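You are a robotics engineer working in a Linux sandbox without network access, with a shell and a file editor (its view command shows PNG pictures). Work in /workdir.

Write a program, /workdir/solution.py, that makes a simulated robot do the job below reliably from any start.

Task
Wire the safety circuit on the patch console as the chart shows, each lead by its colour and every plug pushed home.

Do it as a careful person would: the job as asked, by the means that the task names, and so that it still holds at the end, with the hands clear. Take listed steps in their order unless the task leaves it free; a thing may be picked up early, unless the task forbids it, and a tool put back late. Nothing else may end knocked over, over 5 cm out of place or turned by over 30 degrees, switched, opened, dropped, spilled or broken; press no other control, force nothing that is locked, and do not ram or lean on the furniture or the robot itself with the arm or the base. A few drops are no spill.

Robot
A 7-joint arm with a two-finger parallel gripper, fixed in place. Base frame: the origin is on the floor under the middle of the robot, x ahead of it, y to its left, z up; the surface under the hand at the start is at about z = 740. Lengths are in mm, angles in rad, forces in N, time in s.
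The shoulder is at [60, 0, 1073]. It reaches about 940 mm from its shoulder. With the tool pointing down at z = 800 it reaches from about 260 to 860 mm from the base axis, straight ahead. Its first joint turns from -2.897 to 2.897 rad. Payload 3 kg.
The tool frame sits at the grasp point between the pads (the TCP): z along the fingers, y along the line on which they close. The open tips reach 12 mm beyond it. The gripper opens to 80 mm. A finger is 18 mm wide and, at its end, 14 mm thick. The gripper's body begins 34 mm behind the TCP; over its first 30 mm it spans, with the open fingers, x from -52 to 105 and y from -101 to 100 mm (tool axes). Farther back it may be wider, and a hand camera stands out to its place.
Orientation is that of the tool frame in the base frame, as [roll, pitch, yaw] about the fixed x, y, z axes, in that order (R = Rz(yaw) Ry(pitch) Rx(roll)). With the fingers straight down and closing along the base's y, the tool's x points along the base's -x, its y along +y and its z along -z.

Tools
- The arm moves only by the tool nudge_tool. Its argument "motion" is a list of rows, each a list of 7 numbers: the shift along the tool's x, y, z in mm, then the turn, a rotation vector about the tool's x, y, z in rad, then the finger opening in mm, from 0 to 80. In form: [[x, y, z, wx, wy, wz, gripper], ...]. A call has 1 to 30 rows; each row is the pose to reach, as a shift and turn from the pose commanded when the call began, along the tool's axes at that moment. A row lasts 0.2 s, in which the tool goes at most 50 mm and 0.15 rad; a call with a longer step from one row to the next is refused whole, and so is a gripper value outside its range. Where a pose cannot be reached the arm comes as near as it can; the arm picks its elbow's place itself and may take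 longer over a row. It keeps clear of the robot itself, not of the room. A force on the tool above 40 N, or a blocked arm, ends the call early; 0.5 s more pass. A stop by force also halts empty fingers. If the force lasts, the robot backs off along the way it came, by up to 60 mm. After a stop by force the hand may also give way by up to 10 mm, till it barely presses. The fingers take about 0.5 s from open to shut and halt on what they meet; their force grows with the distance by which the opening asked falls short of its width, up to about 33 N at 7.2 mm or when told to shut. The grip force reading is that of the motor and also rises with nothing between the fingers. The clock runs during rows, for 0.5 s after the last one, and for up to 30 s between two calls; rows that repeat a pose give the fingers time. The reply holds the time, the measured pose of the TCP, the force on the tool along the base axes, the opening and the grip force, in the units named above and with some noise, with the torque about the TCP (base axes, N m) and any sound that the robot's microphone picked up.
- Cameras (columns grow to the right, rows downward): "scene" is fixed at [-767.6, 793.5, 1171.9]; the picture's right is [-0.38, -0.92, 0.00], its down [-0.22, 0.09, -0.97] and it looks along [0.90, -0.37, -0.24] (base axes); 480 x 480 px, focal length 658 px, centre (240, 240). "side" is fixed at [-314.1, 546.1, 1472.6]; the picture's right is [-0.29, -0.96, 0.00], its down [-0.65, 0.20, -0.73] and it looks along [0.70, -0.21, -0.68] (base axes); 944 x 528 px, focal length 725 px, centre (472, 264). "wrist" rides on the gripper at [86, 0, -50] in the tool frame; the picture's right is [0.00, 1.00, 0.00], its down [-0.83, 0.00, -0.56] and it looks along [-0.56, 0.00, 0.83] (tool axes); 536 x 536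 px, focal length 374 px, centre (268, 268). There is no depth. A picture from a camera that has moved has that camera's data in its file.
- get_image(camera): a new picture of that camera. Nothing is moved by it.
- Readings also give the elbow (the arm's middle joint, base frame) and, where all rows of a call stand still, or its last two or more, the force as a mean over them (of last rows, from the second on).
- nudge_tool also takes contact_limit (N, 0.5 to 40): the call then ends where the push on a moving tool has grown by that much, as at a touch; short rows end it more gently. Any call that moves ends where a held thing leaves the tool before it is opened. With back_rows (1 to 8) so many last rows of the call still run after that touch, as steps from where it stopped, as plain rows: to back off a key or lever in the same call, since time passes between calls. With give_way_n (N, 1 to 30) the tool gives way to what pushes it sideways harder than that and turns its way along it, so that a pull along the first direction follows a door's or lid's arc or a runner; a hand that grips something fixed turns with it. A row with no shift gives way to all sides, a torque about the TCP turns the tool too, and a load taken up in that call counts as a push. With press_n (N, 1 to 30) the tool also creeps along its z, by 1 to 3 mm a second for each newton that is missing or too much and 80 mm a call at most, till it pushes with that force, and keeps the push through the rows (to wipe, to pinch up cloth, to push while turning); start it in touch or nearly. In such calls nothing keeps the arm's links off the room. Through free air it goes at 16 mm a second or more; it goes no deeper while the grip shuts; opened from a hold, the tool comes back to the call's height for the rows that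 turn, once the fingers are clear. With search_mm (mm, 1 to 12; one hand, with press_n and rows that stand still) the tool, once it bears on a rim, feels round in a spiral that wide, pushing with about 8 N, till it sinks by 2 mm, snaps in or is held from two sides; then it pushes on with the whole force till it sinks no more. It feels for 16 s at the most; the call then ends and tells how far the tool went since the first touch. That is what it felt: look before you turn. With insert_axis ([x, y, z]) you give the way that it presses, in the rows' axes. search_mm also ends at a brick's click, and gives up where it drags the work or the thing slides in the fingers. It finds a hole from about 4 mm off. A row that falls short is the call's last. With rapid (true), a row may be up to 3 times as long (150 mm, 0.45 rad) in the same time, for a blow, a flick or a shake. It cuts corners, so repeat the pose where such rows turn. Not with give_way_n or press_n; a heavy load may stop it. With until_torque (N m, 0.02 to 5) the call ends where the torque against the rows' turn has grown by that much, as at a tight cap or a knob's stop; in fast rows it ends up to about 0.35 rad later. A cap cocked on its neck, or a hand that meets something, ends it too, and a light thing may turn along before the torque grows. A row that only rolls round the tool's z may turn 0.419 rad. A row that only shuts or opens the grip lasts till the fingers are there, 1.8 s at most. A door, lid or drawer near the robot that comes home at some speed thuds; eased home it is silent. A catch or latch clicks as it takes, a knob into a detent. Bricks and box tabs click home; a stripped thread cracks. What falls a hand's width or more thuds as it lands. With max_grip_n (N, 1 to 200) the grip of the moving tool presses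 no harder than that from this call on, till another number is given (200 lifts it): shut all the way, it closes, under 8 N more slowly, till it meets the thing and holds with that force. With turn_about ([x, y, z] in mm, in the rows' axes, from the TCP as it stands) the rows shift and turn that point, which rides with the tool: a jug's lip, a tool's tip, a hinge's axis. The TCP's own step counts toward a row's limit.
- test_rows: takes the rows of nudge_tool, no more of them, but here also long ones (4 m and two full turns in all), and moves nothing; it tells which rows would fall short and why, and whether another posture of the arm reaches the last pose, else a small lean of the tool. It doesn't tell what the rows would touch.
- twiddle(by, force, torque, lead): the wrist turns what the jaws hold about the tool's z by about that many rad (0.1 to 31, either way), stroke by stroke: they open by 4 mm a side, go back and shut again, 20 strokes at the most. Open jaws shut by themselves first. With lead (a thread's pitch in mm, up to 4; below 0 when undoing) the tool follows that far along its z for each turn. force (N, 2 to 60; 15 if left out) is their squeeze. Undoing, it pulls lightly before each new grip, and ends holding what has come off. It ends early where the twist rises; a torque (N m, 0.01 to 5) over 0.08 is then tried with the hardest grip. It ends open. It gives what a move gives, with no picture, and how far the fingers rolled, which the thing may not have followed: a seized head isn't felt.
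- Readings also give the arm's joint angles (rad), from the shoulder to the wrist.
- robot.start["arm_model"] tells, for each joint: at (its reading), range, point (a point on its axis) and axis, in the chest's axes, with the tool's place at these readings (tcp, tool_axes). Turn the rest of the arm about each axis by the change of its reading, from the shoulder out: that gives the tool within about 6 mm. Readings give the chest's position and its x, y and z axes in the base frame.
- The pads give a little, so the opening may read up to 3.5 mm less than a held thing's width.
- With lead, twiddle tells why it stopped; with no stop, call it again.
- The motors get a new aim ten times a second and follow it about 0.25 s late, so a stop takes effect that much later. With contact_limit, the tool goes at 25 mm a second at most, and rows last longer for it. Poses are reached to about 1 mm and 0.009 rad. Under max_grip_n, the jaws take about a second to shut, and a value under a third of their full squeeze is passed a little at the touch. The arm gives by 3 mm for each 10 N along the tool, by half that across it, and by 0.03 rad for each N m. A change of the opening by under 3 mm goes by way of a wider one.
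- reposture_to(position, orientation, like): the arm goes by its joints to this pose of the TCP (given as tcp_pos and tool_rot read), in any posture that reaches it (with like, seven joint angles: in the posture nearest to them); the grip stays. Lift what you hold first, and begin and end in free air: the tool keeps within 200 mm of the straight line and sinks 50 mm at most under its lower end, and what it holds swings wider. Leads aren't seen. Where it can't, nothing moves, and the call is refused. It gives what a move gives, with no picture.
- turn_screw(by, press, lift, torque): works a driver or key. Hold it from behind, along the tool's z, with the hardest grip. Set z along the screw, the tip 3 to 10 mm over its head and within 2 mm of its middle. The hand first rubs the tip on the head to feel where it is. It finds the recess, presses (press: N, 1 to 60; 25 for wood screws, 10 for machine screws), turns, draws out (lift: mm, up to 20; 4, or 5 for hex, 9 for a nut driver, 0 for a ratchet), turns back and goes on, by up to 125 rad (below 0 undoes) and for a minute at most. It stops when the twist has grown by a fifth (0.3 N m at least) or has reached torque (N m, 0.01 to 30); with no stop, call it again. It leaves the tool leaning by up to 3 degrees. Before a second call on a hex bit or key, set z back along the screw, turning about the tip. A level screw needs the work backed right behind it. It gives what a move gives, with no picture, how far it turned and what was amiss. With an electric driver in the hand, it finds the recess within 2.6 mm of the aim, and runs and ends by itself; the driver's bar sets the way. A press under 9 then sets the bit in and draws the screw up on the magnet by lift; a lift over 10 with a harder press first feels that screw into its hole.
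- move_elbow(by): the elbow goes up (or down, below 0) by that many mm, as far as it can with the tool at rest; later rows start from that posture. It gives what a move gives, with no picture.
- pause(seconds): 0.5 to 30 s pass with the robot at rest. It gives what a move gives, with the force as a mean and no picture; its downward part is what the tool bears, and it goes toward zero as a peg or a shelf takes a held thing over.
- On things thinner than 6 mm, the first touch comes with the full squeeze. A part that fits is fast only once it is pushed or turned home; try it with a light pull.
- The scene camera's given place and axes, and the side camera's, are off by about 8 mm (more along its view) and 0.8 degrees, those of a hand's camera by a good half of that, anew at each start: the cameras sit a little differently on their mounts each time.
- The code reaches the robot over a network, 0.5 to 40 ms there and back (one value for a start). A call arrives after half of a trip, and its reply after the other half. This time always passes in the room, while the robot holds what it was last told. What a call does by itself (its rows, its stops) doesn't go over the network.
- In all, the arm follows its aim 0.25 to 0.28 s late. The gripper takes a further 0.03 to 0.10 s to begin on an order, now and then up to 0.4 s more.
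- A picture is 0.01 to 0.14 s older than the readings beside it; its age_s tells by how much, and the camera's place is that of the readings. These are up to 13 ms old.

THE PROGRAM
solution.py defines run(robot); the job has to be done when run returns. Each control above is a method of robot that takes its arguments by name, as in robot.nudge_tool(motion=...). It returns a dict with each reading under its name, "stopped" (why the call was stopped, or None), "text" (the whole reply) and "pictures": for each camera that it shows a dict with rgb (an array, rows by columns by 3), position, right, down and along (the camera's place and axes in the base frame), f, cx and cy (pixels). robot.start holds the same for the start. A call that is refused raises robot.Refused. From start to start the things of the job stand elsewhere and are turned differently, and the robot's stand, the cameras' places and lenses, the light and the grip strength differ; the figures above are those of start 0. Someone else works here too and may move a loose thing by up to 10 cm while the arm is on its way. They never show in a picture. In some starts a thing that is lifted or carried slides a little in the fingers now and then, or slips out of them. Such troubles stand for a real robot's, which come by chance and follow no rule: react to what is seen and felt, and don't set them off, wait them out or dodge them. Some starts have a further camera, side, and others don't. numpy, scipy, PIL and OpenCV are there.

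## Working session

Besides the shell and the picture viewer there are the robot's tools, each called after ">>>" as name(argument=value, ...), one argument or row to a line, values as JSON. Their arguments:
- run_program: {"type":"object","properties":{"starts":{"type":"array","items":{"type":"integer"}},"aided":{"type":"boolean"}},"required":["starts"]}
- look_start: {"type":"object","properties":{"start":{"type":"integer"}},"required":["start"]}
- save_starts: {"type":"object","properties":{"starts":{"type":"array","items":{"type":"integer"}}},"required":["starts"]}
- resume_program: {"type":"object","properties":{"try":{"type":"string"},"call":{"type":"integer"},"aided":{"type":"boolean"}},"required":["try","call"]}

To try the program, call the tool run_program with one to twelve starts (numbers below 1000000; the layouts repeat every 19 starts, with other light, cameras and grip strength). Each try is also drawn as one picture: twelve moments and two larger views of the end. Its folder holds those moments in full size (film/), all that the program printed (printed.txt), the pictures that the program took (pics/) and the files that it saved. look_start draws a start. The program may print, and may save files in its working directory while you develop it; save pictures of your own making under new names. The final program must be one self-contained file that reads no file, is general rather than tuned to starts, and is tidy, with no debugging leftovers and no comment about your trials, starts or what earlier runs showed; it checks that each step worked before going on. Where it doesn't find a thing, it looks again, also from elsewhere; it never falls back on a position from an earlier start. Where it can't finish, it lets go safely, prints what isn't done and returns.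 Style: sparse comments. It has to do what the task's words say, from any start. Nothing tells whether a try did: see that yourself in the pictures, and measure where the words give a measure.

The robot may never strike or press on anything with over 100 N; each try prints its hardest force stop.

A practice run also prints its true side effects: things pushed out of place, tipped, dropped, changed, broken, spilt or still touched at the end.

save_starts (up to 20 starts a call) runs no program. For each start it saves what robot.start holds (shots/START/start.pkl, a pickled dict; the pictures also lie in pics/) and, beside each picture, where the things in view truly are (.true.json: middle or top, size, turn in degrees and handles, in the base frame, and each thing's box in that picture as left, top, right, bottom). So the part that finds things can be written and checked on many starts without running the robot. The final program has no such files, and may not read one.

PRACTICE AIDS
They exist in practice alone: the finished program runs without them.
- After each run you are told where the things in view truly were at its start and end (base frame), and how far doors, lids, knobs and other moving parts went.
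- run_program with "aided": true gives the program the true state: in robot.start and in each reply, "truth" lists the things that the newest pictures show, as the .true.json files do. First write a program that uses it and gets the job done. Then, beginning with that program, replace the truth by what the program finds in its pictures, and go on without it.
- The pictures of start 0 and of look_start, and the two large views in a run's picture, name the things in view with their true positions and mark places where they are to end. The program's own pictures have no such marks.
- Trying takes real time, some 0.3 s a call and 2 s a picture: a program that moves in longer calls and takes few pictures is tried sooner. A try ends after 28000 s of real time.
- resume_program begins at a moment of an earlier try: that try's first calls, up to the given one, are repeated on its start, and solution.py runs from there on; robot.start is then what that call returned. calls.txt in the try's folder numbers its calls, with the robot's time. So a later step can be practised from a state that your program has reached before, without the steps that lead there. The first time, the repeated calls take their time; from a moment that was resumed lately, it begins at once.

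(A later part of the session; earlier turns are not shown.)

```bash
cd /workdir && cat mk.sh && cp -r src old/src_021 && wc -l src/* && cat src/00_head.py src/40_arm.py
```

```text
#!/bin/bash
cd /workdir
(cat src/[0-9]*.py; echo; echo "def DBG(*a): pass"; echo "LOG=PIC=NOTE=SAVE=DBG") > lib.py
cat src/[0-9]*.py dbg.py $1 > solution.py
   74 src/00_head.py
   70 src/10_view.py
  139 src/20_console.py
  231 src/30_table.py
  193 src/40_arm.py
  246 src/50_plan.py
  477 src/60_job.py
 1430 total
"""Wire the patch console as its chart shows.

Lengths are in mm and angles in rad. Once the console is found, all places are in its frame:
the origin is on the table under the middle of the face, x runs into the face, y left, z up.
"""
import itertools
from dataclasses import dataclass, replace
from functools import cached_property, partial

import cv2
import numpy as np
from scipy import ndimage
from scipy.optimize import least_squares, minimize
from scipy.spatial.transform import Rotation

rad = np.radians
norm = np.linalg.norm
AHEAD, LEFT, UP = np.eye(3)

COLOURS = ("red", "yellow", "green", "black", "blue")
TABLE_Z, TABLE_DEPTH, TABLE_HALF = 740.0, 292.0, 465.0
CONSOLE_HALF, CONSOLE_DEPTH, CONSOLE_TOP = 256.0, 90.0, 104.0
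PITCH, SOCKET_Z, RING, RING_Z = 48.0, 42.0, 7.0, 41.4
SOCKETS = np.array([[0.0, (4.5 - i) * PITCH, SOCKET_Z] for i in range(10)])
RINGS = SOCKETS + (RING_Z - SOCKET_Z) * UP
# A plug's own frame has its origin in the middle of the body and x along the pin.
BODY_HALF, BODY_SIDE, PIN, SLEEVE, CABLE = 15.0, 6.0, 18.0, 11.0, 500.0


def wrap(angle):
    return (angle + np.pi) % (2 * np.pi) - np.pi


def heading(yaw):
    return np.stack([np.cos(yaw), np.sin(yaw), np.zeros_like(yaw, float)], -1)


def azimuth(v):
    return np.arctan2(v[..., 1], v[..., 0])


def turn(vector):
    return cv2.Rodrigues(np.asarray(vector, float))[0]


def turn_vector(matrix):
    return Rotation.from_matrix(matrix).as_rotvec()


def hand(yaw, tilt):
    """Tool axes with the camera behind and the fingers leaning forward, towards yaw."""
    z = heading(yaw) * np.sin(tilt) - UP * np.cos(tilt)
    x = -heading(yaw) * np.cos(tilt) - UP * np.sin(tilt)
    return np.column_stack([x, heading(yaw + np.pi / 2), z])


def at_height(place, z):
    return np.array([place[0], place[1], z], float)


def slide(eye, points, z):
    """The points, moved along the lines of sight from the eye to a height."""
    return eye + (points - eye) * ((z - eye[2]) / (points[..., 2] - eye[2]))[..., None]


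def lattice(xs, ys, zs=(0.0,)):
    return np.stack(np.meshgrid(xs, ys, zs, indexing="ij"), -1).reshape(-1, 3).astype(float)


def disc(radius):
    size = 2 * max(1, int(round(radius))) + 1
    return cv2.getStructuringElement(cv2.MORPH_ELLIPSE, (size, size))


SNAG = 7.0  # the pull in N at which a lead counts as caught


class Kinematics:
    def __init__(self, start):
        model = start["arm_model"]
        chest = np.array(start["chest position"], float)
        self.zero = np.array(model["at"], float)
        self.low, self.high = np.array(model["range"], float).T
        self.points = np.array(model["point"], float) + chest
        self.axes = np.array(model["axis"], float)
        self.axes /= norm(self.axes, axis=1, keepdims=True)
        self.tcp = np.array(model["tcp"], float) + chest
        self.tool = Rotation.from_matrix(np.array(model["tool_axes"], float).T).as_matrix()

    def forward(self, q):
        """Tool place, tool axes, and the point and direction of each joint's axis."""
        R, shift = np.eye(3), np.zeros(3)
        points, axes = np.empty((7, 3)), np.empty((7, 3))
        for i in range(7):
            points[i], axes[i] = R @ self.points[i] + shift, R @ self.axes[i]
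            R = R @ turn(self.axes[i] * (q[i] - self.zero[i]))
            shift = points[i] - R @ self.points[i]
        return R @ self.tcp + shift, R @ self.tool, points, axes

    def solve(self, place, R, q, margin):
        """Joint angles near q that reach the pose, or None."""
        low, high = self.low + margin, self.high - margin
        q = np.clip(q, low, high)
        for _ in range(25):
            p, now, points, axes = self.forward(q)
            miss = np.concatenate([(place - p) / 300, cv2.Rodrigues(R @ now.T)[0].ravel()])
            if norm(miss) < 2e-3:
                return q
            J = np.vstack([np.cross(axes, p - points).T / 300, axes.T])
            for _ in range(3):
                step = J.T @ np.linalg.solve(J @ J.T + 1e-3 * np.eye(6), miss)
                stuck = ((q <= low) & (step < 0)) | ((q >= high) & (step > 0))
                if not stuck.any():
                    break
                J[:, stuck] = 0
            q = np.clip(q + step * min(1, 0.4 / max(abs(step).max(), 1e-9)), low, high)
        return None


class Arm:
    """Moves the hand by place, yaw and tilt. Its yaw is unwrapped, as far as the wrist has turned."""

    def __init__(self, robot, frame):
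        self.robot, self.frame = robot, frame
        self.kinematics = Kinematics(robot.start)
        self.opening = 80.0
        self.base_yaw = 0.0
        self.heard = ""
        self.read(robot.start)
        self.aim, self.aim_axes = self.base_place, self.base_axes

    def read(self, reply):
        self.base_place = np.array(reply["tcp_pos"], float)
        self.base_axes = Rotation.from_euler("xyz", reply["tool_rot"]).as_matrix()
        self.base_yaw += wrap(azimuth(self.base_axes[:, 1]) - np.pi / 2 - self.base_yaw)
        self.joints = np.array(reply["joint angles"], float)
        self.width = reply["gripper_width"]
        self.force = np.array(reply.get("mean force", reply["wrist_force"]), float) @ self.frame.axes
        self.stopped = reply.get("stopped")
        self.heard += "".join(line for line in reply.get("text", "").splitlines() if line.startswith("heard"))
        self.reply = reply #DBG

    @property
    def place(self):
        return self.frame.local(self.base_place)

    @property
    def axes(self):
        return self.frame.axes.T @ self.base_axes

    @property
    def yaw(self):
        return self.base_yaw - self.frame.yaw

    @property
    def tilt(self):
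        return np.arctan2(self.base_axes[:, 2] @ heading(self.base_yaw), -self.base_axes[2, 2])

    def unwrap(self, place, yaw):
        """The yaw plus the whole turns that bring it into the wrist's range."""
        middle = azimuth(self.frame.base(place)) - self.frame.yaw + rad(45)
        return middle + wrap(yaw - middle)

    def posture(self, place, yaw, tilt, margin=0.1):
        """Joint angles with the elbow up that reach the pose, or None."""
        target = self.frame.base(place)
        roll = azimuth(target) - self.frame.yaw - self.unwrap(place, yaw)
        if not self.kinematics.low[6] + 0.15 < roll < self.kinematics.high[6] - 0.15:
            return None
        for swing in (0, 0.8, -0.8):
            seed = np.array([azimuth(target) + 1.2 * swing, 0.5, -swing, 2.3, 0, 0.6, roll])
            q = self.kinematics.solve(target, self.frame.axes @ hand(yaw, tilt), seed, margin)
            if q is not None and abs(q[2]) < 1.2:
                return q
        return None

    def nearest(self, place, yaw, tilt):
        """The place, moved towards the middle of the arm's range as far as it takes to be reached."""
        target = self.frame.base(place)
        way = np.sign(550 - norm(target[:2])) * heading(azimuth(target) - self.frame.yaw)
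        places = place + np.outer(range(0, 240, 20), way)
        return next((p for p in places if self.posture(p, yaw, tilt) is not None), place)

    def cramp(self, place, yaw, tilt):
        """How far the wrist is inside the circle round the base in which it tends to flip over."""
        return max(0, 380 - norm(self.frame.base(place - 210 * hand(yaw, tilt)[:, 2])[:2]))

    def go(self, place=None, yaw=None, tilt=None, opening=None, step=44.0, rest=0, **options):
        """Move straight to the pose; True if the hand got there."""
        p0, yaw0, tilt0 = self.place, self.yaw, self.tilt
        place = p0 if place is None else np.array(place, float)
        yaw = yaw0 if yaw is None else self.unwrap(place, yaw)
        tilt = tilt0 if tilt is None else tilt
        self.opening = self.opening if opening is None else float(opening)
        angle = np.hypot(yaw - yaw0, tilt - tilt0)
        count = int(max(1, np.ceil(norm(place - p0) / step), np.ceil(angle / 0.135)))
        poses = [(self.frame.base(p0 + (place - p0) * t),
                  self.frame.axes @ hand(yaw0 + (yaw - yaw0) * t, tilt0 + (tilt - tilt0) * t))
                 for t in np.arange(1, count + 1) / count]
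        # The hand misses its aim a little; a short move keeps that miss, a long one doesn't.
        if norm(place - p0) < 25:
            self.aim = self.base_place
        if angle < 0.03:
            self.aim_axes = self.base_axes
        while poses:
            batch, poses = poses[:20], poses[20:]
            batch += batch[-1:] * (0 if poses else rest)
            self.read(self.robot.nudge_tool(motion=[self.row(*pose) for pose in batch], **options))
            self.aim, self.aim_axes = batch[-1]
            miss = turn_vector(self.aim_axes.T @ self.base_axes)
            DBG(self, "go", miss) #DBG
            if self.stopped or norm(self.base_place - self.aim) > 8 or norm(miss) > 0.05:
                self.aim, self.aim_axes = self.base_place, self.base_axes
                return False
            self.aim = self.aim + 0.3 * (self.base_place - self.aim)
            self.aim_axes = self.aim_axes @ turn(0.3 * miss)
        return True

    def row(self, place, axes):
        w = turn_vector(self.aim_axes.T @ axes)
        shift = self.aim_axes.T @ (place - self.aim)
        return [*map(float, shift), *map(float, w * (norm(w) > 0.005)), self.opening]

    def draw(self, *pose):
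        """Move with a lead in the hand, going on after a brief catch; True unless the lead stays caught."""
        for _ in range(3):
            self.go(*pose, contact_limit=SNAG)
            if not self.stopped or norm(self.force) > SNAG / 2:
                break
        return not self.stopped

    def grip(self, opening):
        self.go(opening=opening, rest=2)

    def untwist(self, place, yaw, tilt):
        """Go to the pose by the joints, with the elbow up and the wrist straight; needs free air all round."""
        like = self.posture(place, yaw, tilt)
        if like is None:
            return False
        if abs(like - self.joints).max() < 0.5:
            return True
        angles = Rotation.from_matrix(self.frame.axes @ hand(yaw, tilt)).as_euler("xyz")
        try:
            self.read(self.robot.reposture_to(position=self.frame.base(place).tolist(), orientation=angles.tolist(),
                                              like=like.tolist()))
        except self.robot.Refused:
            LOG("reposture refused") #DBG
            return False
        self.base_yaw = self.unwrap(self.place, self.yaw) + self.frame.yaw
        DBG(self, "reposture", np.zeros(3)) #DBG
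        self.aim, self.aim_axes = self.base_place, self.base_axes
        return True

    def unfold(self):
        """Get out of a posture in which joints are at their ends or the hand is against the robot's body."""
        outward = azimuth(self.base_place) - self.frame.yaw
        for reach, height in ((330, 200), (400, 260), (460, 320)):
            place = self.place + max(0, reach - norm(self.base_place[:2])) * heading(outward)
            if self.untwist(self.nearest(at_height(place, max(place[2], height)), outward, 0), outward, 0):
                return

    def look(self):
        picture = self.robot.get_image(camera="wrist")["pictures"]["wrist"]
        PIC(self, picture) #DBG
        return View(picture, self.frame)
```

```bash
cd /workdir && cat src/60_job.py
```

```text
MOST_STEPS = 48
SEATED = 2.8  # the widest gap in mm that a plug that is home may seem to have


class Trouble(Exception):
    """A step that didn't work out."""


class Stuck(Exception):
    """Something that ends the job."""


class Job:
    def __init__(self, robot):
        self.frame = Frame()
        self.arm = Arm(robot, self.frame)
        self.chart = None
        self.plugged = set()
        self.blocked = None  # a socket that has just refused its plug
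        self.table = None
        self.attempts = []
        self.offsets = []  # how far to the left of its socket the hand was as each plug went home

    def look_from(self, place, yaw, tilt, **options):
        if not self.arm.go(place, yaw, tilt, opening=80, rest=1, **options) and not self.arm.stopped:
            self.arm.unfold()
            self.arm.go(place, yaw, tilt, rest=1, **options)
        return self.arm.look()

    def search(self):
        """Views from ever farther to the sides of where the hand began."""
        start = azimuth(self.arm.place)
        yield View(self.arm.robot.start["pictures"]["wrist"], self.frame)
        for swing, aside in rad([(0, 0), (0, 40), (0, -40), (25, 20), (-25, -20), (-50, -20), (0, 0), (50, 20)]):
            place = 410 * heading(start + swing) + 370 * UP
            yield self.look_from(place, start + swing + aside, rad(8), contact_limit=10)

    def find_console(self):
        """Look for the row of sockets, until two views agree on it."""
        for view in self.search():
            row = socket_row(view)
            for back in (190, 165, 180):
                if row.count < 5:
                    break
                view = self.look_from(row.middle - back * heading(row.facing) + 1.8 * back * UP, row.facing, rad(8))
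                row, before = socket_row(view), row
                LOG("row", before, row) #DBG
                if row.count >= 8 and row.span == len(RINGS) - 1 and norm(row.middle - before.middle) < 20:
                    self.frame.set([*row.middle[:2], TABLE_Z, row.facing, *np.zeros(6)])
                    return
        raise Stuck("the console wasn't found")

    def study_console(self):
        """Read the chart, and measure the console and the camera's mount from several sides."""
        views = []
        for x, y, z in ((-110, 0, 440), (-70, -70, 420), (-70, 70, 420), (-30, 0, 400), (-150, 0, 470)):
            views.append(self.look_from((x, y, z), 0, rad(22)))
            self.chart = read_chart(views[-1])
            if self.chart:
                break
        else:
            raise Stuck("the chart couldn't be read")
        for shift in (0, 25):
            for x, y, z, yaw, tilt in ((-110, 110, 170, -25, 10), (-75, 0, 120, 0, 18), (-110, -110, 170, 25, 10)):
                views.append(self.look_from((x - shift, y, z + shift), rad(yaw), rad(tilt)))
            above = self.look_down()
            if calibrate(self.frame, views + above):
                self.table = TableMap(above)
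                return
        raise Stuck("the sockets couldn't be measured")

    def look_down(self, aside=0):
        sides = (-220, 0, 220) if self.arm.place[1] < 0 else (220, 0, -220)
        views = []
        for y in sides:
            pose = np.array([-112, y + aside, SURVEY_Z]), 0, rad(-20)
            views.append(self.look_from(*pose))
            if y == 0 and not self.arm.stopped:
                self.arm.untwist(*pose)
        return views

    def rise(self):
        """Lift the empty hand high, and shake off a cable that has hooked itself on a finger."""
        arm = self.arm
        for dodge in (0, 1, -1, 2, -2):
            yaw, tilt = arm.yaw, min(arm.tilt, 0)
            if arm.place[2] < LOW_Z:
                arm.go(Grip(arm.place, yaw, max(arm.tilt, 0), 0).above(LOW_Z + 10), contact_limit=SNAG)
            arm.go(arm.nearest(at_height(arm.place, max(arm.place[2], SURVEY_Z - 40)), yaw, tilt),
                   tilt=tilt, contact_limit=SNAG)
            if not arm.stopped:
                return
            NOTE("hooked") #DBG
            arm.look() #DBG
            slack = arm.place + 30 * arm.force / max(norm(arm.force), 1)
            arm.go(at_height(slack, max(slack[2], min(arm.place[2], CLEAR_Z))), opening=80, contact_limit=SNAG)
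            if arm.place[2] > CLEAR_Z - 5:
                arm.go(yaw=yaw + 0.8 * dodge, contact_limit=SNAG)
        raise Stuck("a cable is hooked on the hand")

    def settle(self, place, yaw, tilt, within):
        for _ in range(4):
            self.arm.go(place, yaw, tilt, rest=1)
            if norm((self.arm.place - place) * (0.6, 1, 1)) < within:
                return True
        return norm(self.arm.place - place) < 2 * within

    def hover(self, grip, aside=0.0):
        """Look at the place of a grip from close above."""
        tilt = min(grip.tilt, LOOK_TILT)
        place = at_height(grip.place + aside * heading(grip.yaw + np.pi / 2), CLEAR_Z)
        view = self.look_from(self.arm.nearest(place, grip.yaw, tilt), grip.yaw, tilt)
        if self.arm.stopped:
            raise Trouble("the way is blocked")
        return view

    def close_on(self, grip):
        arm = self.arm
        high, low = grip.above(max(LOW_Z, grip.place[2] + 25)), grip.above(grip.place[2] + 15)
        if not (arm.go(high, grip.yaw, grip.tilt, opening=grip.opening) and arm.go(low, step=12, rest=1)
                and self.settle(low, grip.yaw, grip.tilt, 1.2)):
            raise Trouble("the way down is blocked")
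        if arm.go(grip.above(grip.place[2] + 3), step=4, rest=1, contact_limit=6):
            arm.go(grip.place, step=1, rest=1, contact_limit=4)
        if arm.force[2] > 2:
            arm.go(arm.place + (0.5 + 0.3 * arm.force[2]) * UP)
        arm.grip(0)

    def spot_cable(self, colour, pinch):
        """The grip, set right by two close views, for a stiff loop may stand well above the table."""
        grip, eye = pinch.grip, self.table.eye(pinch.grip.place)
        heights, offsets = np.arange(2, 80, 1.5), np.arange(-6, 6.1, 0.5)
        places = (slide(eye, at_height(grip.place, MAP_Z), heights)[:, None]
                  + np.outer(offsets, heading(pinch.along + np.pi / 2)))
        pieces = places[:, :, None] + np.outer((-5, 0, 5), heading(pinch.along))
        scores = []
        for aside in (-25, 25):
            view = self.hover(grip, aside)
            near = TableMap([view])
            blurred = cv2.GaussianBlur(near.scores[colour], (0, 0), 1.5)
            scores.append(near.read(blurred, slide(view.pose()[0], pieces, MAP_Z)).mean(-1))
        score = np.min(scores, 0) - 0.02 * abs(offsets) - 0.002 * heights[:, None]
        place = places[np.unravel_index(score.argmax(), score.shape)]
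        NOTE("spotted", f"{place - at_height(grip.place, 0)} {score.max():.2f}") #DBG
        if score.max() < 0.2:
            raise Trouble("the cable has moved")
        grip = replace(grip, place=at_height(place, max(grip.place[2], place[2] + 4)))
        if not grip.fits(self.plugged):
            raise Trouble("the cable is too near the console")
        return grip

    def shift(self, colour, pinch, path, yaw):
        """Lift a lead by its cable and lay it down again along the path."""
        arm = self.arm
        grip = self.spot_cable(colour, pinch)
        self.close_on(grip)
        if arm.width < 1.2:
            raise Trouble("the cable was missed")
        tilt = min(grip.tilt, 0)
        clear, top = (arm.nearest(at_height(grip.place, z), grip.yaw, tilt) for z in (CLEAR_Z, path[0, 2]))
        halfway = (arm.unwrap(top, grip.yaw) + arm.unwrap(path[0], yaw)) / 2
        legs = [(grip.above(max(LOW_Z, grip.place[2] + 15)), grip.yaw, grip.tilt),
                (clear, grip.yaw, tilt), (top, grip.yaw, tilt),
                (arm.nearest((top + path[0]) / 2, halfway, 0), halfway, 0), *((place, yaw, 0) for place in path)]
        for k, leg in enumerate(legs):
            arm.draw(*leg)
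            if k in (0, len(legs) - 3): arm.look() #DBG
            if arm.width < 1.2:
                raise Trouble("the cable has slipped out")
            if (arm.stopped or norm(arm.place - leg[0]) > 30) and k < len(legs) - 1:
                trouble = Trouble("the lead is caught" if arm.stopped else "the arm fell short")
                for back in legs[:k][::-1]:
                    arm.go(*back, contact_limit=SNAG)
                arm.grip(16)
                raise trouble
        arm.grip(16)
        self.rise()

    def take(self, plug, grip, bold):
        """Pick the plug up; gives how far its axis is below the tool point."""
        arm = self.arm
        view = self.hover(grip)
        near = TableMap([view])
        again = [p for p in near.plugs(plug.colour) if norm(p.place - plug.place) < 14]
        seen = refine_plug(view, again[0] if again else plug)
        NOTE("refined", plug.__dict__, seen.__dict__, f"{seen.place - plug.place} {np.degrees(seen.yaw - plug.yaw):.1f} {seen.score:.2f}") #DBG
        if seen.score < 0.35 or abs(wrap(seen.yaw - plug.yaw)) > 0.5 or norm(seen.place - plug.place) > 6 and not bold:
            raise Trouble("the plug has moved")
        grip = plan_grip(arm, near, seen, self.plugged)
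        LOG("grip", grip) #DBG
        if grip is None or grip.cost > CROWDED + 30 and not bold:
            raise Trouble("the plug is covered")
        self.close_on(grip)
        arm.look() #DBG
        if not 9.5 < arm.width < (17.5 if bold else 12.6):
            raise Trouble("the plug isn't square in the fingers")
        drop = arm.place[2] - max(BODY_SIDE, arm.width / 2)
        over_pin = area(near, round_plug(near, seen), seen.place, seen.yaw, (4, 34), (0, 6))
        if over_pin > 30 or seen.point(BODY_HALF + PIN)[0] > -60:
            arm.go(arm.place - 35 * heading(grip.yaw) + 7 * UP, contact_limit=SNAG)
        if not arm.go(replace(grip, place=arm.place).above(LOW_Z), contact_limit=SNAG):
            raise Trouble("the lead is caught")
        arm.look() #DBG
        return drop

    def carry(self, *poses):
        """Take the held plug through places and yaws, above the cables and with its pin down; True if it got there."""
        arm = self.arm
        for k, (place, yaw) in enumerate([(arm.place, arm.yaw), *poses]):
            goal = arm.nearest(np.array([min(place[0], -70), place[1], max(place[2], CLEAR_Z)]), yaw, 0)
            if not arm.draw(goal, yaw, 0) and k == 0 or arm.width < 9:
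                return False
        return norm(arm.place - goal) < 15

    def push(self, index):
        """Push the held plug on into its socket; True if it snapped home."""
        arm = self.arm
        arm.go(arm.place + (-BODY_HALF - GRIP_BACK + 8 - arm.place[0]) * AHEAD, step=2, rest=1, contact_limit=20)
        NOTE("pushed", f"{arm.place - SOCKETS[index]} {arm.heard}") #DBG
        return "snap" in arm.heard

    def push_anew(self, index, x):
        """Take a fresh hold of a plug that sticks in its socket, and push."""
        self.settle((x, SOCKETS[index, 1], SOCKET_Z + GRIP_Z - BODY_SIDE), 0, TILT, 0.7)
        self.arm.grip(0)
        self.arm.look() #DBG
        self.push(index)

    def bring(self, index, home, height):
        """Bring the held plug down close before its socket, so that no cable is swept in ahead of it."""
        arm, anchor = self.arm, self.anchor(self.chart[index])
        way = [] if anchor is None else [drawn_back(SOCKETS[index], anchor, z) for z in sorted({height, CLEAR_Z})[::-1]]
        front = home - (PIN + 9) * AHEAD
        there = self.carry(*((place, 0) for place in [*way, front - 60 * AHEAD]))
        arm.look() #DBG
        there = there and arm.draw(front + 45 * UP, 0, TILT) and arm.draw(front + 3 * UP)
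        arm.look() #DBG
        if there:
            self.settle(front + 3 * AHEAD, 0, TILT, 0.7)
        arm.look() #DBG
        if arm.width < 9:
            raise Trouble("the plug has slipped out")
        if not there:
            raise Trouble("the lead is caught")

    def insert(self, index, drop, height=CLEAR_Z):
        arm = self.arm
        home = SOCKETS[index] + (-BODY_HALF - GRIP_BACK, np.median(self.offsets or 0), drop)
        self.bring(index, home, height)
        arm.heard = ""
        arm.go(arm.place + 13 * AHEAD, step=2, rest=1, contact_limit=8)
        if arm.place[0] < home[0] - PIN + 3.5:
            NOTE("search") #DBG
            arm.go(rest=3, press_n=12, search_mm=5, insert_axis=(AHEAD @ arm.axes).tolist())
        if not self.push(index) and arm.place[0] > home[0] - 10:
            # A plug that sits askew in the fingers binds; let go, and the socket sets it straight.
            arm.grip(20)
            self.push_anew(index, arm.place[0] - 1)
        if "snap" not in arm.heard:
            self.blocked = index
            arm.go(arm.place - 30 * AHEAD, step=10)
            raise Trouble("the plug didn't snap home")
        self.plugged.add(index)
        self.offsets.append(arm.place[1] - SOCKETS[index, 1])
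        self.leave_socket()

    def leave_socket(self):
        self.arm.grip(24)
        self.arm.go(self.arm.place + (-22, 0, 25), step=15)
        self.rise()

    def unplug(self, index, gap=0.0):
        """Pull a plug out of its socket; gives how far its axis is below the tool point."""
        arm, drop = self.arm, GRIP_Z - BODY_SIDE
        grip = Grip(SOCKETS[index] + (-BODY_HALF - GRIP_BACK - gap, np.median(self.offsets), drop), 0, TILT, 24)
        arm.go(grip.above(CLEAR_Z + 20), 0, TILT, opening=grip.opening)
        self.close_on(grip)
        arm.look() #DBG
        if not (9.5 < arm.width < 12.6 and arm.go(arm.place - 35 * AHEAD, step=4, contact_limit=30) and arm.width > 9):
            self.leave_socket()
            raise Trouble("the plug didn't come out")
        self.plugged.remove(index)
        return drop

    def take_out(self, index, gap):
        self.unplug(index, gap)
        self.blocked = index
        raise Trouble("the plug stood out of its socket")

    def gap(self, view, index):
        """How far a plug stands out of its socket; infinite if it is gone."""
        home = SOCKETS[index] - BODY_HALF * AHEAD
        outline = Outline(view, self.chart[index], home)
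        _, score, gap = max((*outline.match(home - gap * AHEAD, np.eye(3)), gap) for gap in np.arange(-4, PIN, 0.5))
        return gap if score > 0.1 else np.inf

    def look_at(self, sockets):
        for x, z in ((-30, 180), (-35, 200), (-25, 220)):
            place = np.array([x, sockets[:, 1].mean(), z])
            view = self.look_from(place, 0, rad(-20))
            if norm(self.arm.place - place) < 15 and view.shows(sockets).all():
                return view
            self.rise()
        raise Stuck("the sockets couldn't be checked")

    def inspect(self):
        """Look closely at the sockets, forget the plugs that are gone, and give the gaps of those not home."""
        gaps = {}
        for half in (range(5), range(5, 10)):
            view = self.look_at(SOCKETS[half])
            gaps.update({index: self.gap(view, index) for index in self.plugged.intersection(half)})
        LOG("seated", gaps) #DBG
        self.plugged = {index for index, gap in gaps.items() if gap < np.inf}
        return {index: gaps[index] for index in self.plugged if gaps[index] > SEATED}

    def let_go(self, colour):
        """Lay down whatever is held, away from the console, and lift the hand."""
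        arm = self.arm
        if arm.opening == 0 and arm.width > 1.2 and arm.place[2] > 30:
            rest = plan_rest(arm, self.table, colour, self.plugged, self.anchor(colour))
            if rest and self.carry((rest.above(CLEAR_Z), rest.yaw)) and arm.draw(rest.above(LOW_Z), rest.yaw, TILT):
                arm.go(rest.above(GRIP_Z + 3), step=4, contact_limit=6)
            else:
                arm.draw((min(arm.place[0], -130), *arm.place[1:]), 0, TILT)
                arm.go(at_height(arm.place, GRIP_Z + 3), step=4, contact_limit=6)
        if arm.opening == 0:
            arm.grip(min(80, arm.width + 12))
        self.rise()

    def sockets(self, colour, plugged):
        return [i for i, c in enumerate(self.chart) if c == colour and (i in self.plugged) == plugged]

    def anchor(self, colour):
        return next((SOCKETS[i] for i in self.sockets(colour, True)), None)

    def lead(self, colour):
        table, anchor = self.table, self.anchor(colour)
        plugs = table.plugs(colour)
        if anchor is not None:
            seated = table.flat(anchor - (BODY_HALF + 10) * AHEAD)
            plugs = [plug for plug in plugs if norm(plug.place - seated) > 22]
        plugs = plugs[:len(self.sockets(colour, False))]
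        return Lead(colour, plugs, [table.cable(plug) for plug in plugs], anchor)

    def over(self, lead):
        return set().union(*map(self.table.lying_on, lead.plugs, lead.cables)) - {lead.colour}

    def socket_for(self, lead, plug):
        """Of two free sockets, the one that least disturbs the rest of the lead."""
        free = self.sockets(lead.colour, False)
        mate = next((other for other in lead.plugs if other is not plug), None)
        if mate is None:
            return min(free, key=lambda i: abs(SOCKETS[i][1] - plug.place[1]))
        leftward = np.cross(heading(plug.yaw) + heading(mate.yaw), plug.place - mate.place)[2] > 0

        def disturbance(i):
            end = SOCKETS[i] - 45 * AHEAD
            return (max(0, norm(end - lead.middle()) - 200) + 2 * max(0, norm(end - mate.place) - 280)
                    + 40 * (leftward != (i == free[0])))

        return min(free, key=disturbance)

    def tried(self, colour, place):
        return sum(c == colour and norm((p - place)[:2]) < 12 for c, _, p in self.attempts)

    def count(self, colour, kind=None):
        return sum(c == colour and kind in (None, k) for c, k, _ in self.attempts)

    def turn_of(self, lead):
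        """A lead that is begun is finished first; then come those on top and those near the console."""
        count, above = self.count(lead.colour), sum(bool(self.sockets(c, False)) for c in self.over(lead))
        begun = lead.anchor is not None or not above and any(c == lead.colour for c, _, _ in self.attempts[-1:])
        rank = 60 * count + 600 * max(0, count - 7) - 1000 * begun
        if not lead.plugs:
            return rank + 300
        middle = lead.middle()
        return (rank + 150 * above - 0.4 * max(plug.place[0] for plug in lead.plugs)
                - 0.3 * middle[0] + 0.3 * min(abs(middle[1]), 300))

    def lies_well(self, lead, ready):
        """Whether one plug of a free lead can go in without spoiling the other's place."""
        return (len(ready) == 2 and not self.over(lead) and np.concatenate(lead.cables)[:, 0].min() > 6 - TABLE_DEPTH
                and min(plug.place[0] for plug in lead.plugs) > 35 - TABLE_DEPTH)

    def choose(self):
        """The next thing to do, as a colour and a function."""
        table, arm = self.table, self.arm
        leads = sorted((self.lead(c) for c in COLOURS if self.sockets(c, False)), key=self.turn_of)
        every = [p.__dict__ for lead in leads for p in lead.plugs] #DBG
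        LOG("order", [(l.colour, np.round(self.turn_of(l)), self.over(l)) for l in leads]) #DBG
        for lead in leads:
            colour = lead.colour
            grips = [(grip.cost + CROWDED * self.tried(colour, grip.place), plug, grip) for plug in lead.plugs
                     for grip in [plan_grip(arm, table, plug, self.plugged)] if grip]
            ready = [option for option in grips if option[0] < CROWDED]
            LOG("ready", colour, [(round(c), p.place[:2].round().tolist(), round(p.score, 2)) for c, p, g in grips]) #DBG
            shifts = self.count(colour, "shift")
            untidy = lead.anchor is None and shifts < 3 and not self.lies_well(lead, ready)
            if untidy or not ready and (shifts < 6 or not grips):
                plan = plan_shift(arm, table, lead, self.plugged, partial(self.tried, colour))
                if plan:
                    self.attempts.append((colour, "shift", plan[0].grip.place))
                    NOTE("move", table.rgb, every, [plan[0].grip.place, plan[1][0], plan[1][-1]], colour) #DBG
                    return colour, lambda: self.shift(colour, *plan)
            if grips:
                _, plug, grip = min(ready or grips, key=lambda option: option[0] - 0.5 * option[1].place[0])
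                index = self.socket_for(lead, plug)
                self.attempts.append((colour, "take", grip.place))
                NOTE("take", table.rgb, every, [grip.place, SOCKETS[index]], colour) #DBG
                return colour, lambda: self.insert(index, self.take(plug, grip, not ready))
        NOTE("none", table.rgb, every, []) #DBG
        return None, None

    def mend(self, loose):
        """What has to be put right first, if anything: a plug that stands out, or a cable across a socket."""
        if loose:
            index, gap = loose.popitem()
            NOTE("none", self.table.rgb, [], [], f"out {index}") #DBG
            return self.chart[index], partial(self.take_out, index, gap)
        blocked, self.blocked = self.blocked, None
        if blocked is None:
            return None
        amounts = {c: self.table.along_face(c, SOCKETS[blocked], SOCKETS[self.sockets(c, True)]) for c in COLOURS}
        LOG("amounts", amounts) #DBG
        suspects = [index for index in self.plugged if amounts[self.chart[index]] > 15]
        if not suspects:
            return None
        index = max(suspects, key=lambda i: (amounts[self.chart[i]], -self.tried(self.chart[i], SOCKETS[i]),
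                                             -abs(i - blocked)))
        self.attempts.append((self.chart[index], "redo", SOCKETS[index]))
        NOTE("take", self.table.rgb, [], [SOCKETS[index] - 90 * AHEAD, SOCKETS[index]], f"redo {index}") #DBG
        return self.chart[index], lambda: self.insert(index, self.unplug(index), TAUT_Z)

    def wire(self):
        """Work until a close look finds every plug home."""
        self.find_console()
        self.study_console()
        idle = 0
        for step in range(MOST_STEPS):
            doubt = any(self.gap(self.table.views[0], index) > SEATED for index in self.plugged)
            loose = self.inspect() if doubt or idle or len(self.plugged) == len(SOCKETS) else {}
            if len(self.plugged) == len(SOCKETS) and not loose:
                NOTE("end", self.table.rgb, [], []) #DBG
                print(step, "steps") #DBG
                return
            colour, action = self.mend(loose) or self.choose()
            idle = 0 if action else idle + 1
            if idle > 3:
                raise Stuck("no way was found to get at the remaining plugs")
            try:
                if action:
                    action()
            except Trouble as trouble:
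                print(f"{colour} lead: {trouble}; trying again")
                NOTE("trouble", str(trouble)) #DBG
                self.let_go(colour)
            self.table = TableMap(self.look_down(15 * idle))
        raise Stuck("it took too many attempts")

    def give_up(self, reason):
        missing = [f"socket {i + 1} ({c})" for i, c in enumerate(self.chart or ()) if i not in self.plugged]
        print(f"Not finished: {reason}. Not wired: {', '.join(missing) or 'not known'}.")
        if self.arm.opening < 80:
            self.arm.grip(min(80, self.arm.width + 12))
            self.arm.go(at_height(self.arm.place, max(self.arm.place[2], CLEAR_Z + 40)), contact_limit=SNAG)


def run(robot):
    job = Job(robot)
    try:
        job.wire()
    except (Stuck, robot.Refused) as reason:
        job.give_up(reason)
    finally: #DBG
        SAVE(job.frame) #DBG
```

```bash
cd /workdir && cat src/50_plan.py
```

```text
# A plug is held with the fingers leaning forward, so that the hand passes over the console.
TILT, GRIP_BACK = rad(25), 9.0
LOOK_TILT = rad(5)
GRIP_Z, OVER_CABLE_Z = 17.0, 20.0
RELEASE_Z, LOW_Z, CLEAR_Z, SURVEY_Z, TAUT_Z = 40.0, 62.0, 130.0, 290.0, 330.0
CROWDED = 90.0  # the cost from which a plug is drawn into the clear before it is taken
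HAND_BODY = np.concatenate([
    lattice((-21, 0, 21), np.linspace(-102, 102, 18), (-34,)),
    lattice((-21, 21), np.linspace(-102, 102, 5), (-60, -85, -110)),
    lattice((-53, -38), (-24, -8, 8, 24), (-43, -60, -80)),
    lattice((70, 92), (-15, 0, 15), (-47,)),
    lattice((106,), (-15, 0, 15), (-62, -80)),
])


def hand_points(opening):
    half = opening / 2
    sides = np.array([[0, half, 12], [0, half + 14, 12], [0, half + 18, -8], [0, half + 34, -28]])
    fingers = np.concatenate([sides * (1, y, 1) + x * AHEAD for y in (-1, 1) for x in (-9, 0, 9)])
    return np.concatenate([HAND_BODY, fingers])


def tip_height(tilt):
    """The tool point's height when the fingertips touch the table."""
    return 12 * np.cos(tilt) + 9 * np.sin(abs(tilt))


@dataclass
class Grip:
    place: np.ndarray
    yaw: float
    tilt: float
    opening: float
    cost: float = 0.0

    def above(self, z):
        """The place at this height from which the fingers slide in lengthwise."""
        return self.place + (z - self.place[2]) * (UP - np.tan(self.tilt) * heading(self.yaw))

    def clearance(self, plugged):
        """How far the hand stays from the console, the plugs in it and the table's ends."""
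        x, y, z = (self.place + hand_points(self.opening) @ hand(self.yaw, self.tilt).T).T
        gap = np.max([-x, x - CONSOLE_DEPTH, abs(y) - CONSOLE_HALF, z - CONSOLE_TOP], 0).min()
        gap = min(gap, TABLE_HALF + 30 - abs(y).max())
        for socket in SOCKETS[list(plugged)]:
            gap = min(gap, np.max([-50 - x, abs(y - socket[1]) - BODY_SIDE, z - SOCKET_Z - BODY_SIDE], 0).min())
        return gap

    def fits(self, plugged):
        return min(self.clearance(plugged), replace(self, place=self.above(LOW_Z)).clearance(plugged)) > 5

    def reachable(self, arm):
        return all(arm.posture(place, self.yaw, self.tilt) is not None for place in (self.above(LOW_Z), self.place))


def area(table, image, origin, yaw, along, across):
    """The mm2 that the image marks in two strips, mirrored about the line from origin along yaw."""
    ys = np.arange(across[0] + 1, across[1], 2.0)
    points = lattice(np.arange(along[0] + 1, along[1], 2.0), np.concatenate([-ys, ys]))
    return 4 * table.read(image, origin + points @ turn(yaw * UP).T).sum()


def clutter(table, image, grip):
    """The mm2 that the image marks where the fingers come down and close."""
    return area(table, image, grip.place, grip.yaw, (-12, 14), (0, grip.opening / 2 + 16))


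def besides(table, colour, line, radius):
    """What lies on the table apart from the thing of this colour that runs along the line."""
    band = table.band(line, radius)
    rest = np.max([score * (1 - band * (c == colour)) for c, score in table.scores.items()], 0)
    return cv2.morphologyEx(rest, cv2.MORPH_OPEN, disc(1))


def round_plug(table, plug):
    return besides(table, plug.colour, [plug.point(-36), plug.point(20)], 8)


def draped(places, plugged):
    """How far the places are inside the strips over which the cables come down from their sockets."""
    gaps = abs(places[..., 1, None] - SOCKETS[list(plugged), 1]).min(-1, initial=np.inf)
    return np.clip(np.minimum(places[..., 0] + 140, 50 - gaps), 0, None)


def plug_grip(plug, skew=0.0, spare=5.0, z=GRIP_Z):
    opening = 2 * (BODY_SIDE / np.cos(skew) + 11 * np.tan(abs(skew)) + spare)
    return Grip(at_height(plug.point(-GRIP_BACK), z), plug.yaw + skew, TILT, opening)


def plan_grip(arm, table, plug, plugged):
    """The best way to take the plug ready for its socket, or None."""
    others = round_plug(table, plug)
    bodies = cv2.morphologyEx(others, cv2.MORPH_OPEN, disc(4))
    cost = (4 * area(table, others, plug.place, plug.yaw, (-18, 14), (0, 4))
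            + 8 * area(table, others, plug.place, plug.yaw, (16, 36), (0, 2))
            + 1.5 * draped(plug.place, plugged) + 300 * max(0, 0.85 - plug.score))
    grips = []
    for skew, spare in itertools.product(rad([0, -8, 8, -16, 16, -24, 24]), (6.0, 3.5)):
        grip = plug_grip(plug, skew, spare)
        if grip.fits(plugged):
            cables = clutter(table, others, grip)
            if cables > 30:
                grip = plug_grip(plug, skew, spare, OVER_CABLE_Z)
            grip.cost = (cost + min(cables, 26 + 0.13 * cables) + 3 * clutter(table, bodies, grip)
                         + 60 * abs(skew) + 2 * (6 - spare))
            grips.append(grip)
    return next((g for g in sorted(grips, key=lambda g: g.cost) if g.reachable(arm)), None)


@dataclass
class Lead:
    """What the table shows of a lead: its loose plugs, their cables, and the socket it is in, if any."""
    colour: str
    plugs: list
    cables: list
    anchor: np.ndarray | None

    def middle(self):
        cable = max(self.cables, key=len)
        return cable[min(len(cable) - 1, int(CABLE / 2 / LINK))]


@dataclass
class Pinch:
    grip: Grip
    length: float  # from the fingers to a loose plug
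    along: float  # the cable's direction towards that plug

    @property
    def ahead(self):
        return np.cos(self.grip.yaw - self.along) > 0


def strands(table, lead):
    """The lead's visible pieces: their points, each point's length from a loose plug, and the cost of doubt."""
    yield from ((cable, LINK * np.arange(len(cable)), 0) for cable in lead.cables)
    known = [[plug.point(20), *cable] for plug, cable in zip(lead.plugs, lead.cables)]
    if lead.anchor is not None:
        line = table.trace(lead.colour, table.flat(lead.anchor - 45 * AHEAD), np.pi)
        known.append([table.flat(lead.anchor), *line])
        yield line[::-1], CABLE - LINK * np.arange(len(line))[::-1], 40
    yield from ((line, np.full(len(line), 100.0), 100) for line in table.strays(lead.colour, known))


def pinches(table, lead, plugged):
    """Ways to pinch a free lead near its middle, or a lead with one end in near its other end."""
    room = table.room(lead.colour)
    best, farthest = (CABLE / 2, CABLE - 20) if lead.anchor is None else (60, 280)
    for cable, lengths, doubt in strands(table, lead):
        for i in range(3, len(cable) - 3, 2):
            length = lengths[i]
            if not 20 <= length <= farthest or table.read(table.scores[lead.colour], cable[i:i + 1]) < 0.5:
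                continue
            others = besides(table, lead.colour, cable[max(0, i - 8):i + 9], 5)
            along = azimuth(cable[i - 2] - cable[i + 2])
            cost = (doubt + (length - best) ** 2 / 120 + 2 * max(0, 35 - table.read(room, cable[i:i + 1])[0])
                    + 2 * draped(cable[i], plugged) + 3 * max(0, 15 - TABLE_DEPTH - cable[i, 0]))
            grips = []
            for back, skew, tilt in itertools.product((0, np.pi), rad(np.arange(-60, 61, 15)), rad([8, 25, -18])):
                opening = 2 * (3 / np.cos(skew) + 8 * np.tan(abs(skew)) + 5)
                grip = Grip(at_height(cable[i], tip_height(tilt) + 1.3), wrap(along + back + skew), tilt, opening)
                if abs(grip.yaw) < rad(125) and grip.clearance(plugged) > 5:
                    grip.cost = (cost + 40 * skew ** 2 + 40 * abs(tilt - rad(8)) + 5 * back
                                 + 1.5 * clutter(table, others, grip))
                    grips.append(grip)
            for grip in sorted(grips, key=lambda g: g.cost)[:12]:
                yield Pinch(grip, length, along)


def resting_places(table, colour, plugged, yaw, offsets):
    """Where plugs with this yaw and these offsets can be laid down, as (cost, plugs)."""
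    room = table.room(colour)
    spots = lattice(np.arange(-250, -40, 15), np.arange(-400, 401, 20))[:, None] + offsets @ turn(yaw * UP).T
    clear = np.min([table.read(room, spots + along * heading(yaw)) for along in (-25, 0, 25)], 0)
    costs = (np.maximum(0, 45 - clear) ** 2 / 20 + 2 * draped(spots, plugged)
             + 2 * np.maximum(0, 70 - TABLE_DEPTH - spots[..., 0]) + np.maximum(0, abs(spots[..., 1]) - 340))
    return [(cost, [Plug(colour, at_height(spot, BODY_SIDE), yaw) for spot in row])
            for cost, row in zip(costs.sum(1), spots)]


def plan_laying(arm, table, lead, plugged, pinch):
    """The hand's way and yaw that let a pinched lead hang, and then lay its plugs down in the open."""
    free = lead.anchor is None
    long = max(pinch.length, CABLE - pinch.length) if free else pinch.length
    hang = (long if free else min(long, 110)) + SLEEVE + 2 * BODY_HALF + PIN
    margin = 55 + (0.5 * max(0, long - 350) if free else 0)
    options = []
    for yaw in rad(np.arange(-105, 106, 15)):
        if free:
            # The two ends hang side by side, one before and one behind the fingers.
            hand_yaw = yaw - np.copysign(np.pi / 2, yaw)
            side = -np.copysign(30, yaw) * (1 if pinch.ahead == (pinch.length == long) else -1)
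            offsets = np.array([[0, side, 0], [CABLE - 2 * long, -side, 0]])
        else:
            hand_yaw, offsets = yaw + np.pi * (not pinch.ahead), np.zeros((1, 3))
        for cost, plugs in resting_places(table, lead.colour, plugged, yaw, offsets):
            same = sum(max(0, 60 - norm(plug.place - plugs[0].place)) for plug in lead.plugs)
            options.append((cost + same + 8 * abs(yaw), plugs, plugs[0].place - turn(yaw * UP) @ offsets[0], hand_yaw))
    for cost, plugs, centre, yaw in sorted(options, key=lambda option: option[0])[:5000]:
        pin = heading(plugs[0].yaw)
        landing = centre + (BODY_HALF + PIN + 15) * pin
        path = np.array([at_height(landing, max(CLEAR_Z, hang + 45)), at_height(landing, hang - 5),
                         at_height(landing - (hang - 15) * pin, RELEASE_Z)])
        if (path[-1, 0] > margin - TABLE_DEPTH and min(Grip(p, yaw, 0, 24).clearance(plugged) for p in path) > 10
                and (free or norm(path - lead.anchor + 40 * AHEAD, axis=1).max() < CABLE - long - 40)
                and min(plug_grip(plug, spare=8).clearance(plugged) for plug in plugs) > 14
                and all(arm.posture(place, yaw, 0) is not None for place in path)
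                and all(plug_grip(plug).reachable(arm) for plug in plugs)):
            LOG("laying", round(cost), plugs, np.degrees(yaw)) #DBG
            return path, yaw
    return None


def plan_shift(arm, table, lead, plugged, tried):
    """Where to pinch a lead and how to lay it down again, so that its plugs can be taken."""

    def cost(grip):
        return grip.cost + 120 * tried(grip.place) + arm.cramp(grip.place, grip.yaw, grip.tilt)

    options = sorted(pinches(table, lead, plugged), key=lambda pinch: cost(pinch.grip))
    options = (pinch for pinch in options[:500] if pinch.grip.fits(plugged) and pinch.grip.reachable(arm))
    for pinch in itertools.islice(options, 6):
        laying = plan_laying(arm, table, lead, plugged, pinch)
        if laying:
            LOG("pinch", pinch) #DBG
            return pinch, *laying
    return None


def plan_rest(arm, table, colour, plugged, anchor):
    """A clear place near the hand to lay down the plug that it holds, with room for the cable behind it."""
    options = [(cost + 0.15 * norm(plug.place - arm.place) + 5 * abs(yaw), plug_grip(plug))
               for yaw in rad([0, -45, 45, -80, 80])
               for cost, (plug,) in resting_places(table, colour, plugged, yaw, np.zeros((1, 3)))
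               if plug.point(-160)[0] > -TABLE_DEPTH and (anchor is None or norm(plug.place - anchor) < CABLE - 120)]
    options.sort(key=lambda option: option[0])
    return next((grip for _, grip in options[:400] if grip.clearance(plugged) > 20 and grip.reachable(arm)), None)


def drawn_back(socket, anchor, height):
    """Where to hold a lead's second plug so that the cable comes away from the console."""
    way = np.array([-190, 0, height - SOCKET_Z])
    slack = np.sqrt((CABLE - 110) ** 2 - min(norm(socket - anchor), CABLE - 110) ** 2)
    return socket - (2 * BODY_HALF + SLEEVE) * AHEAD + way * min(1, slack / norm(way))
```

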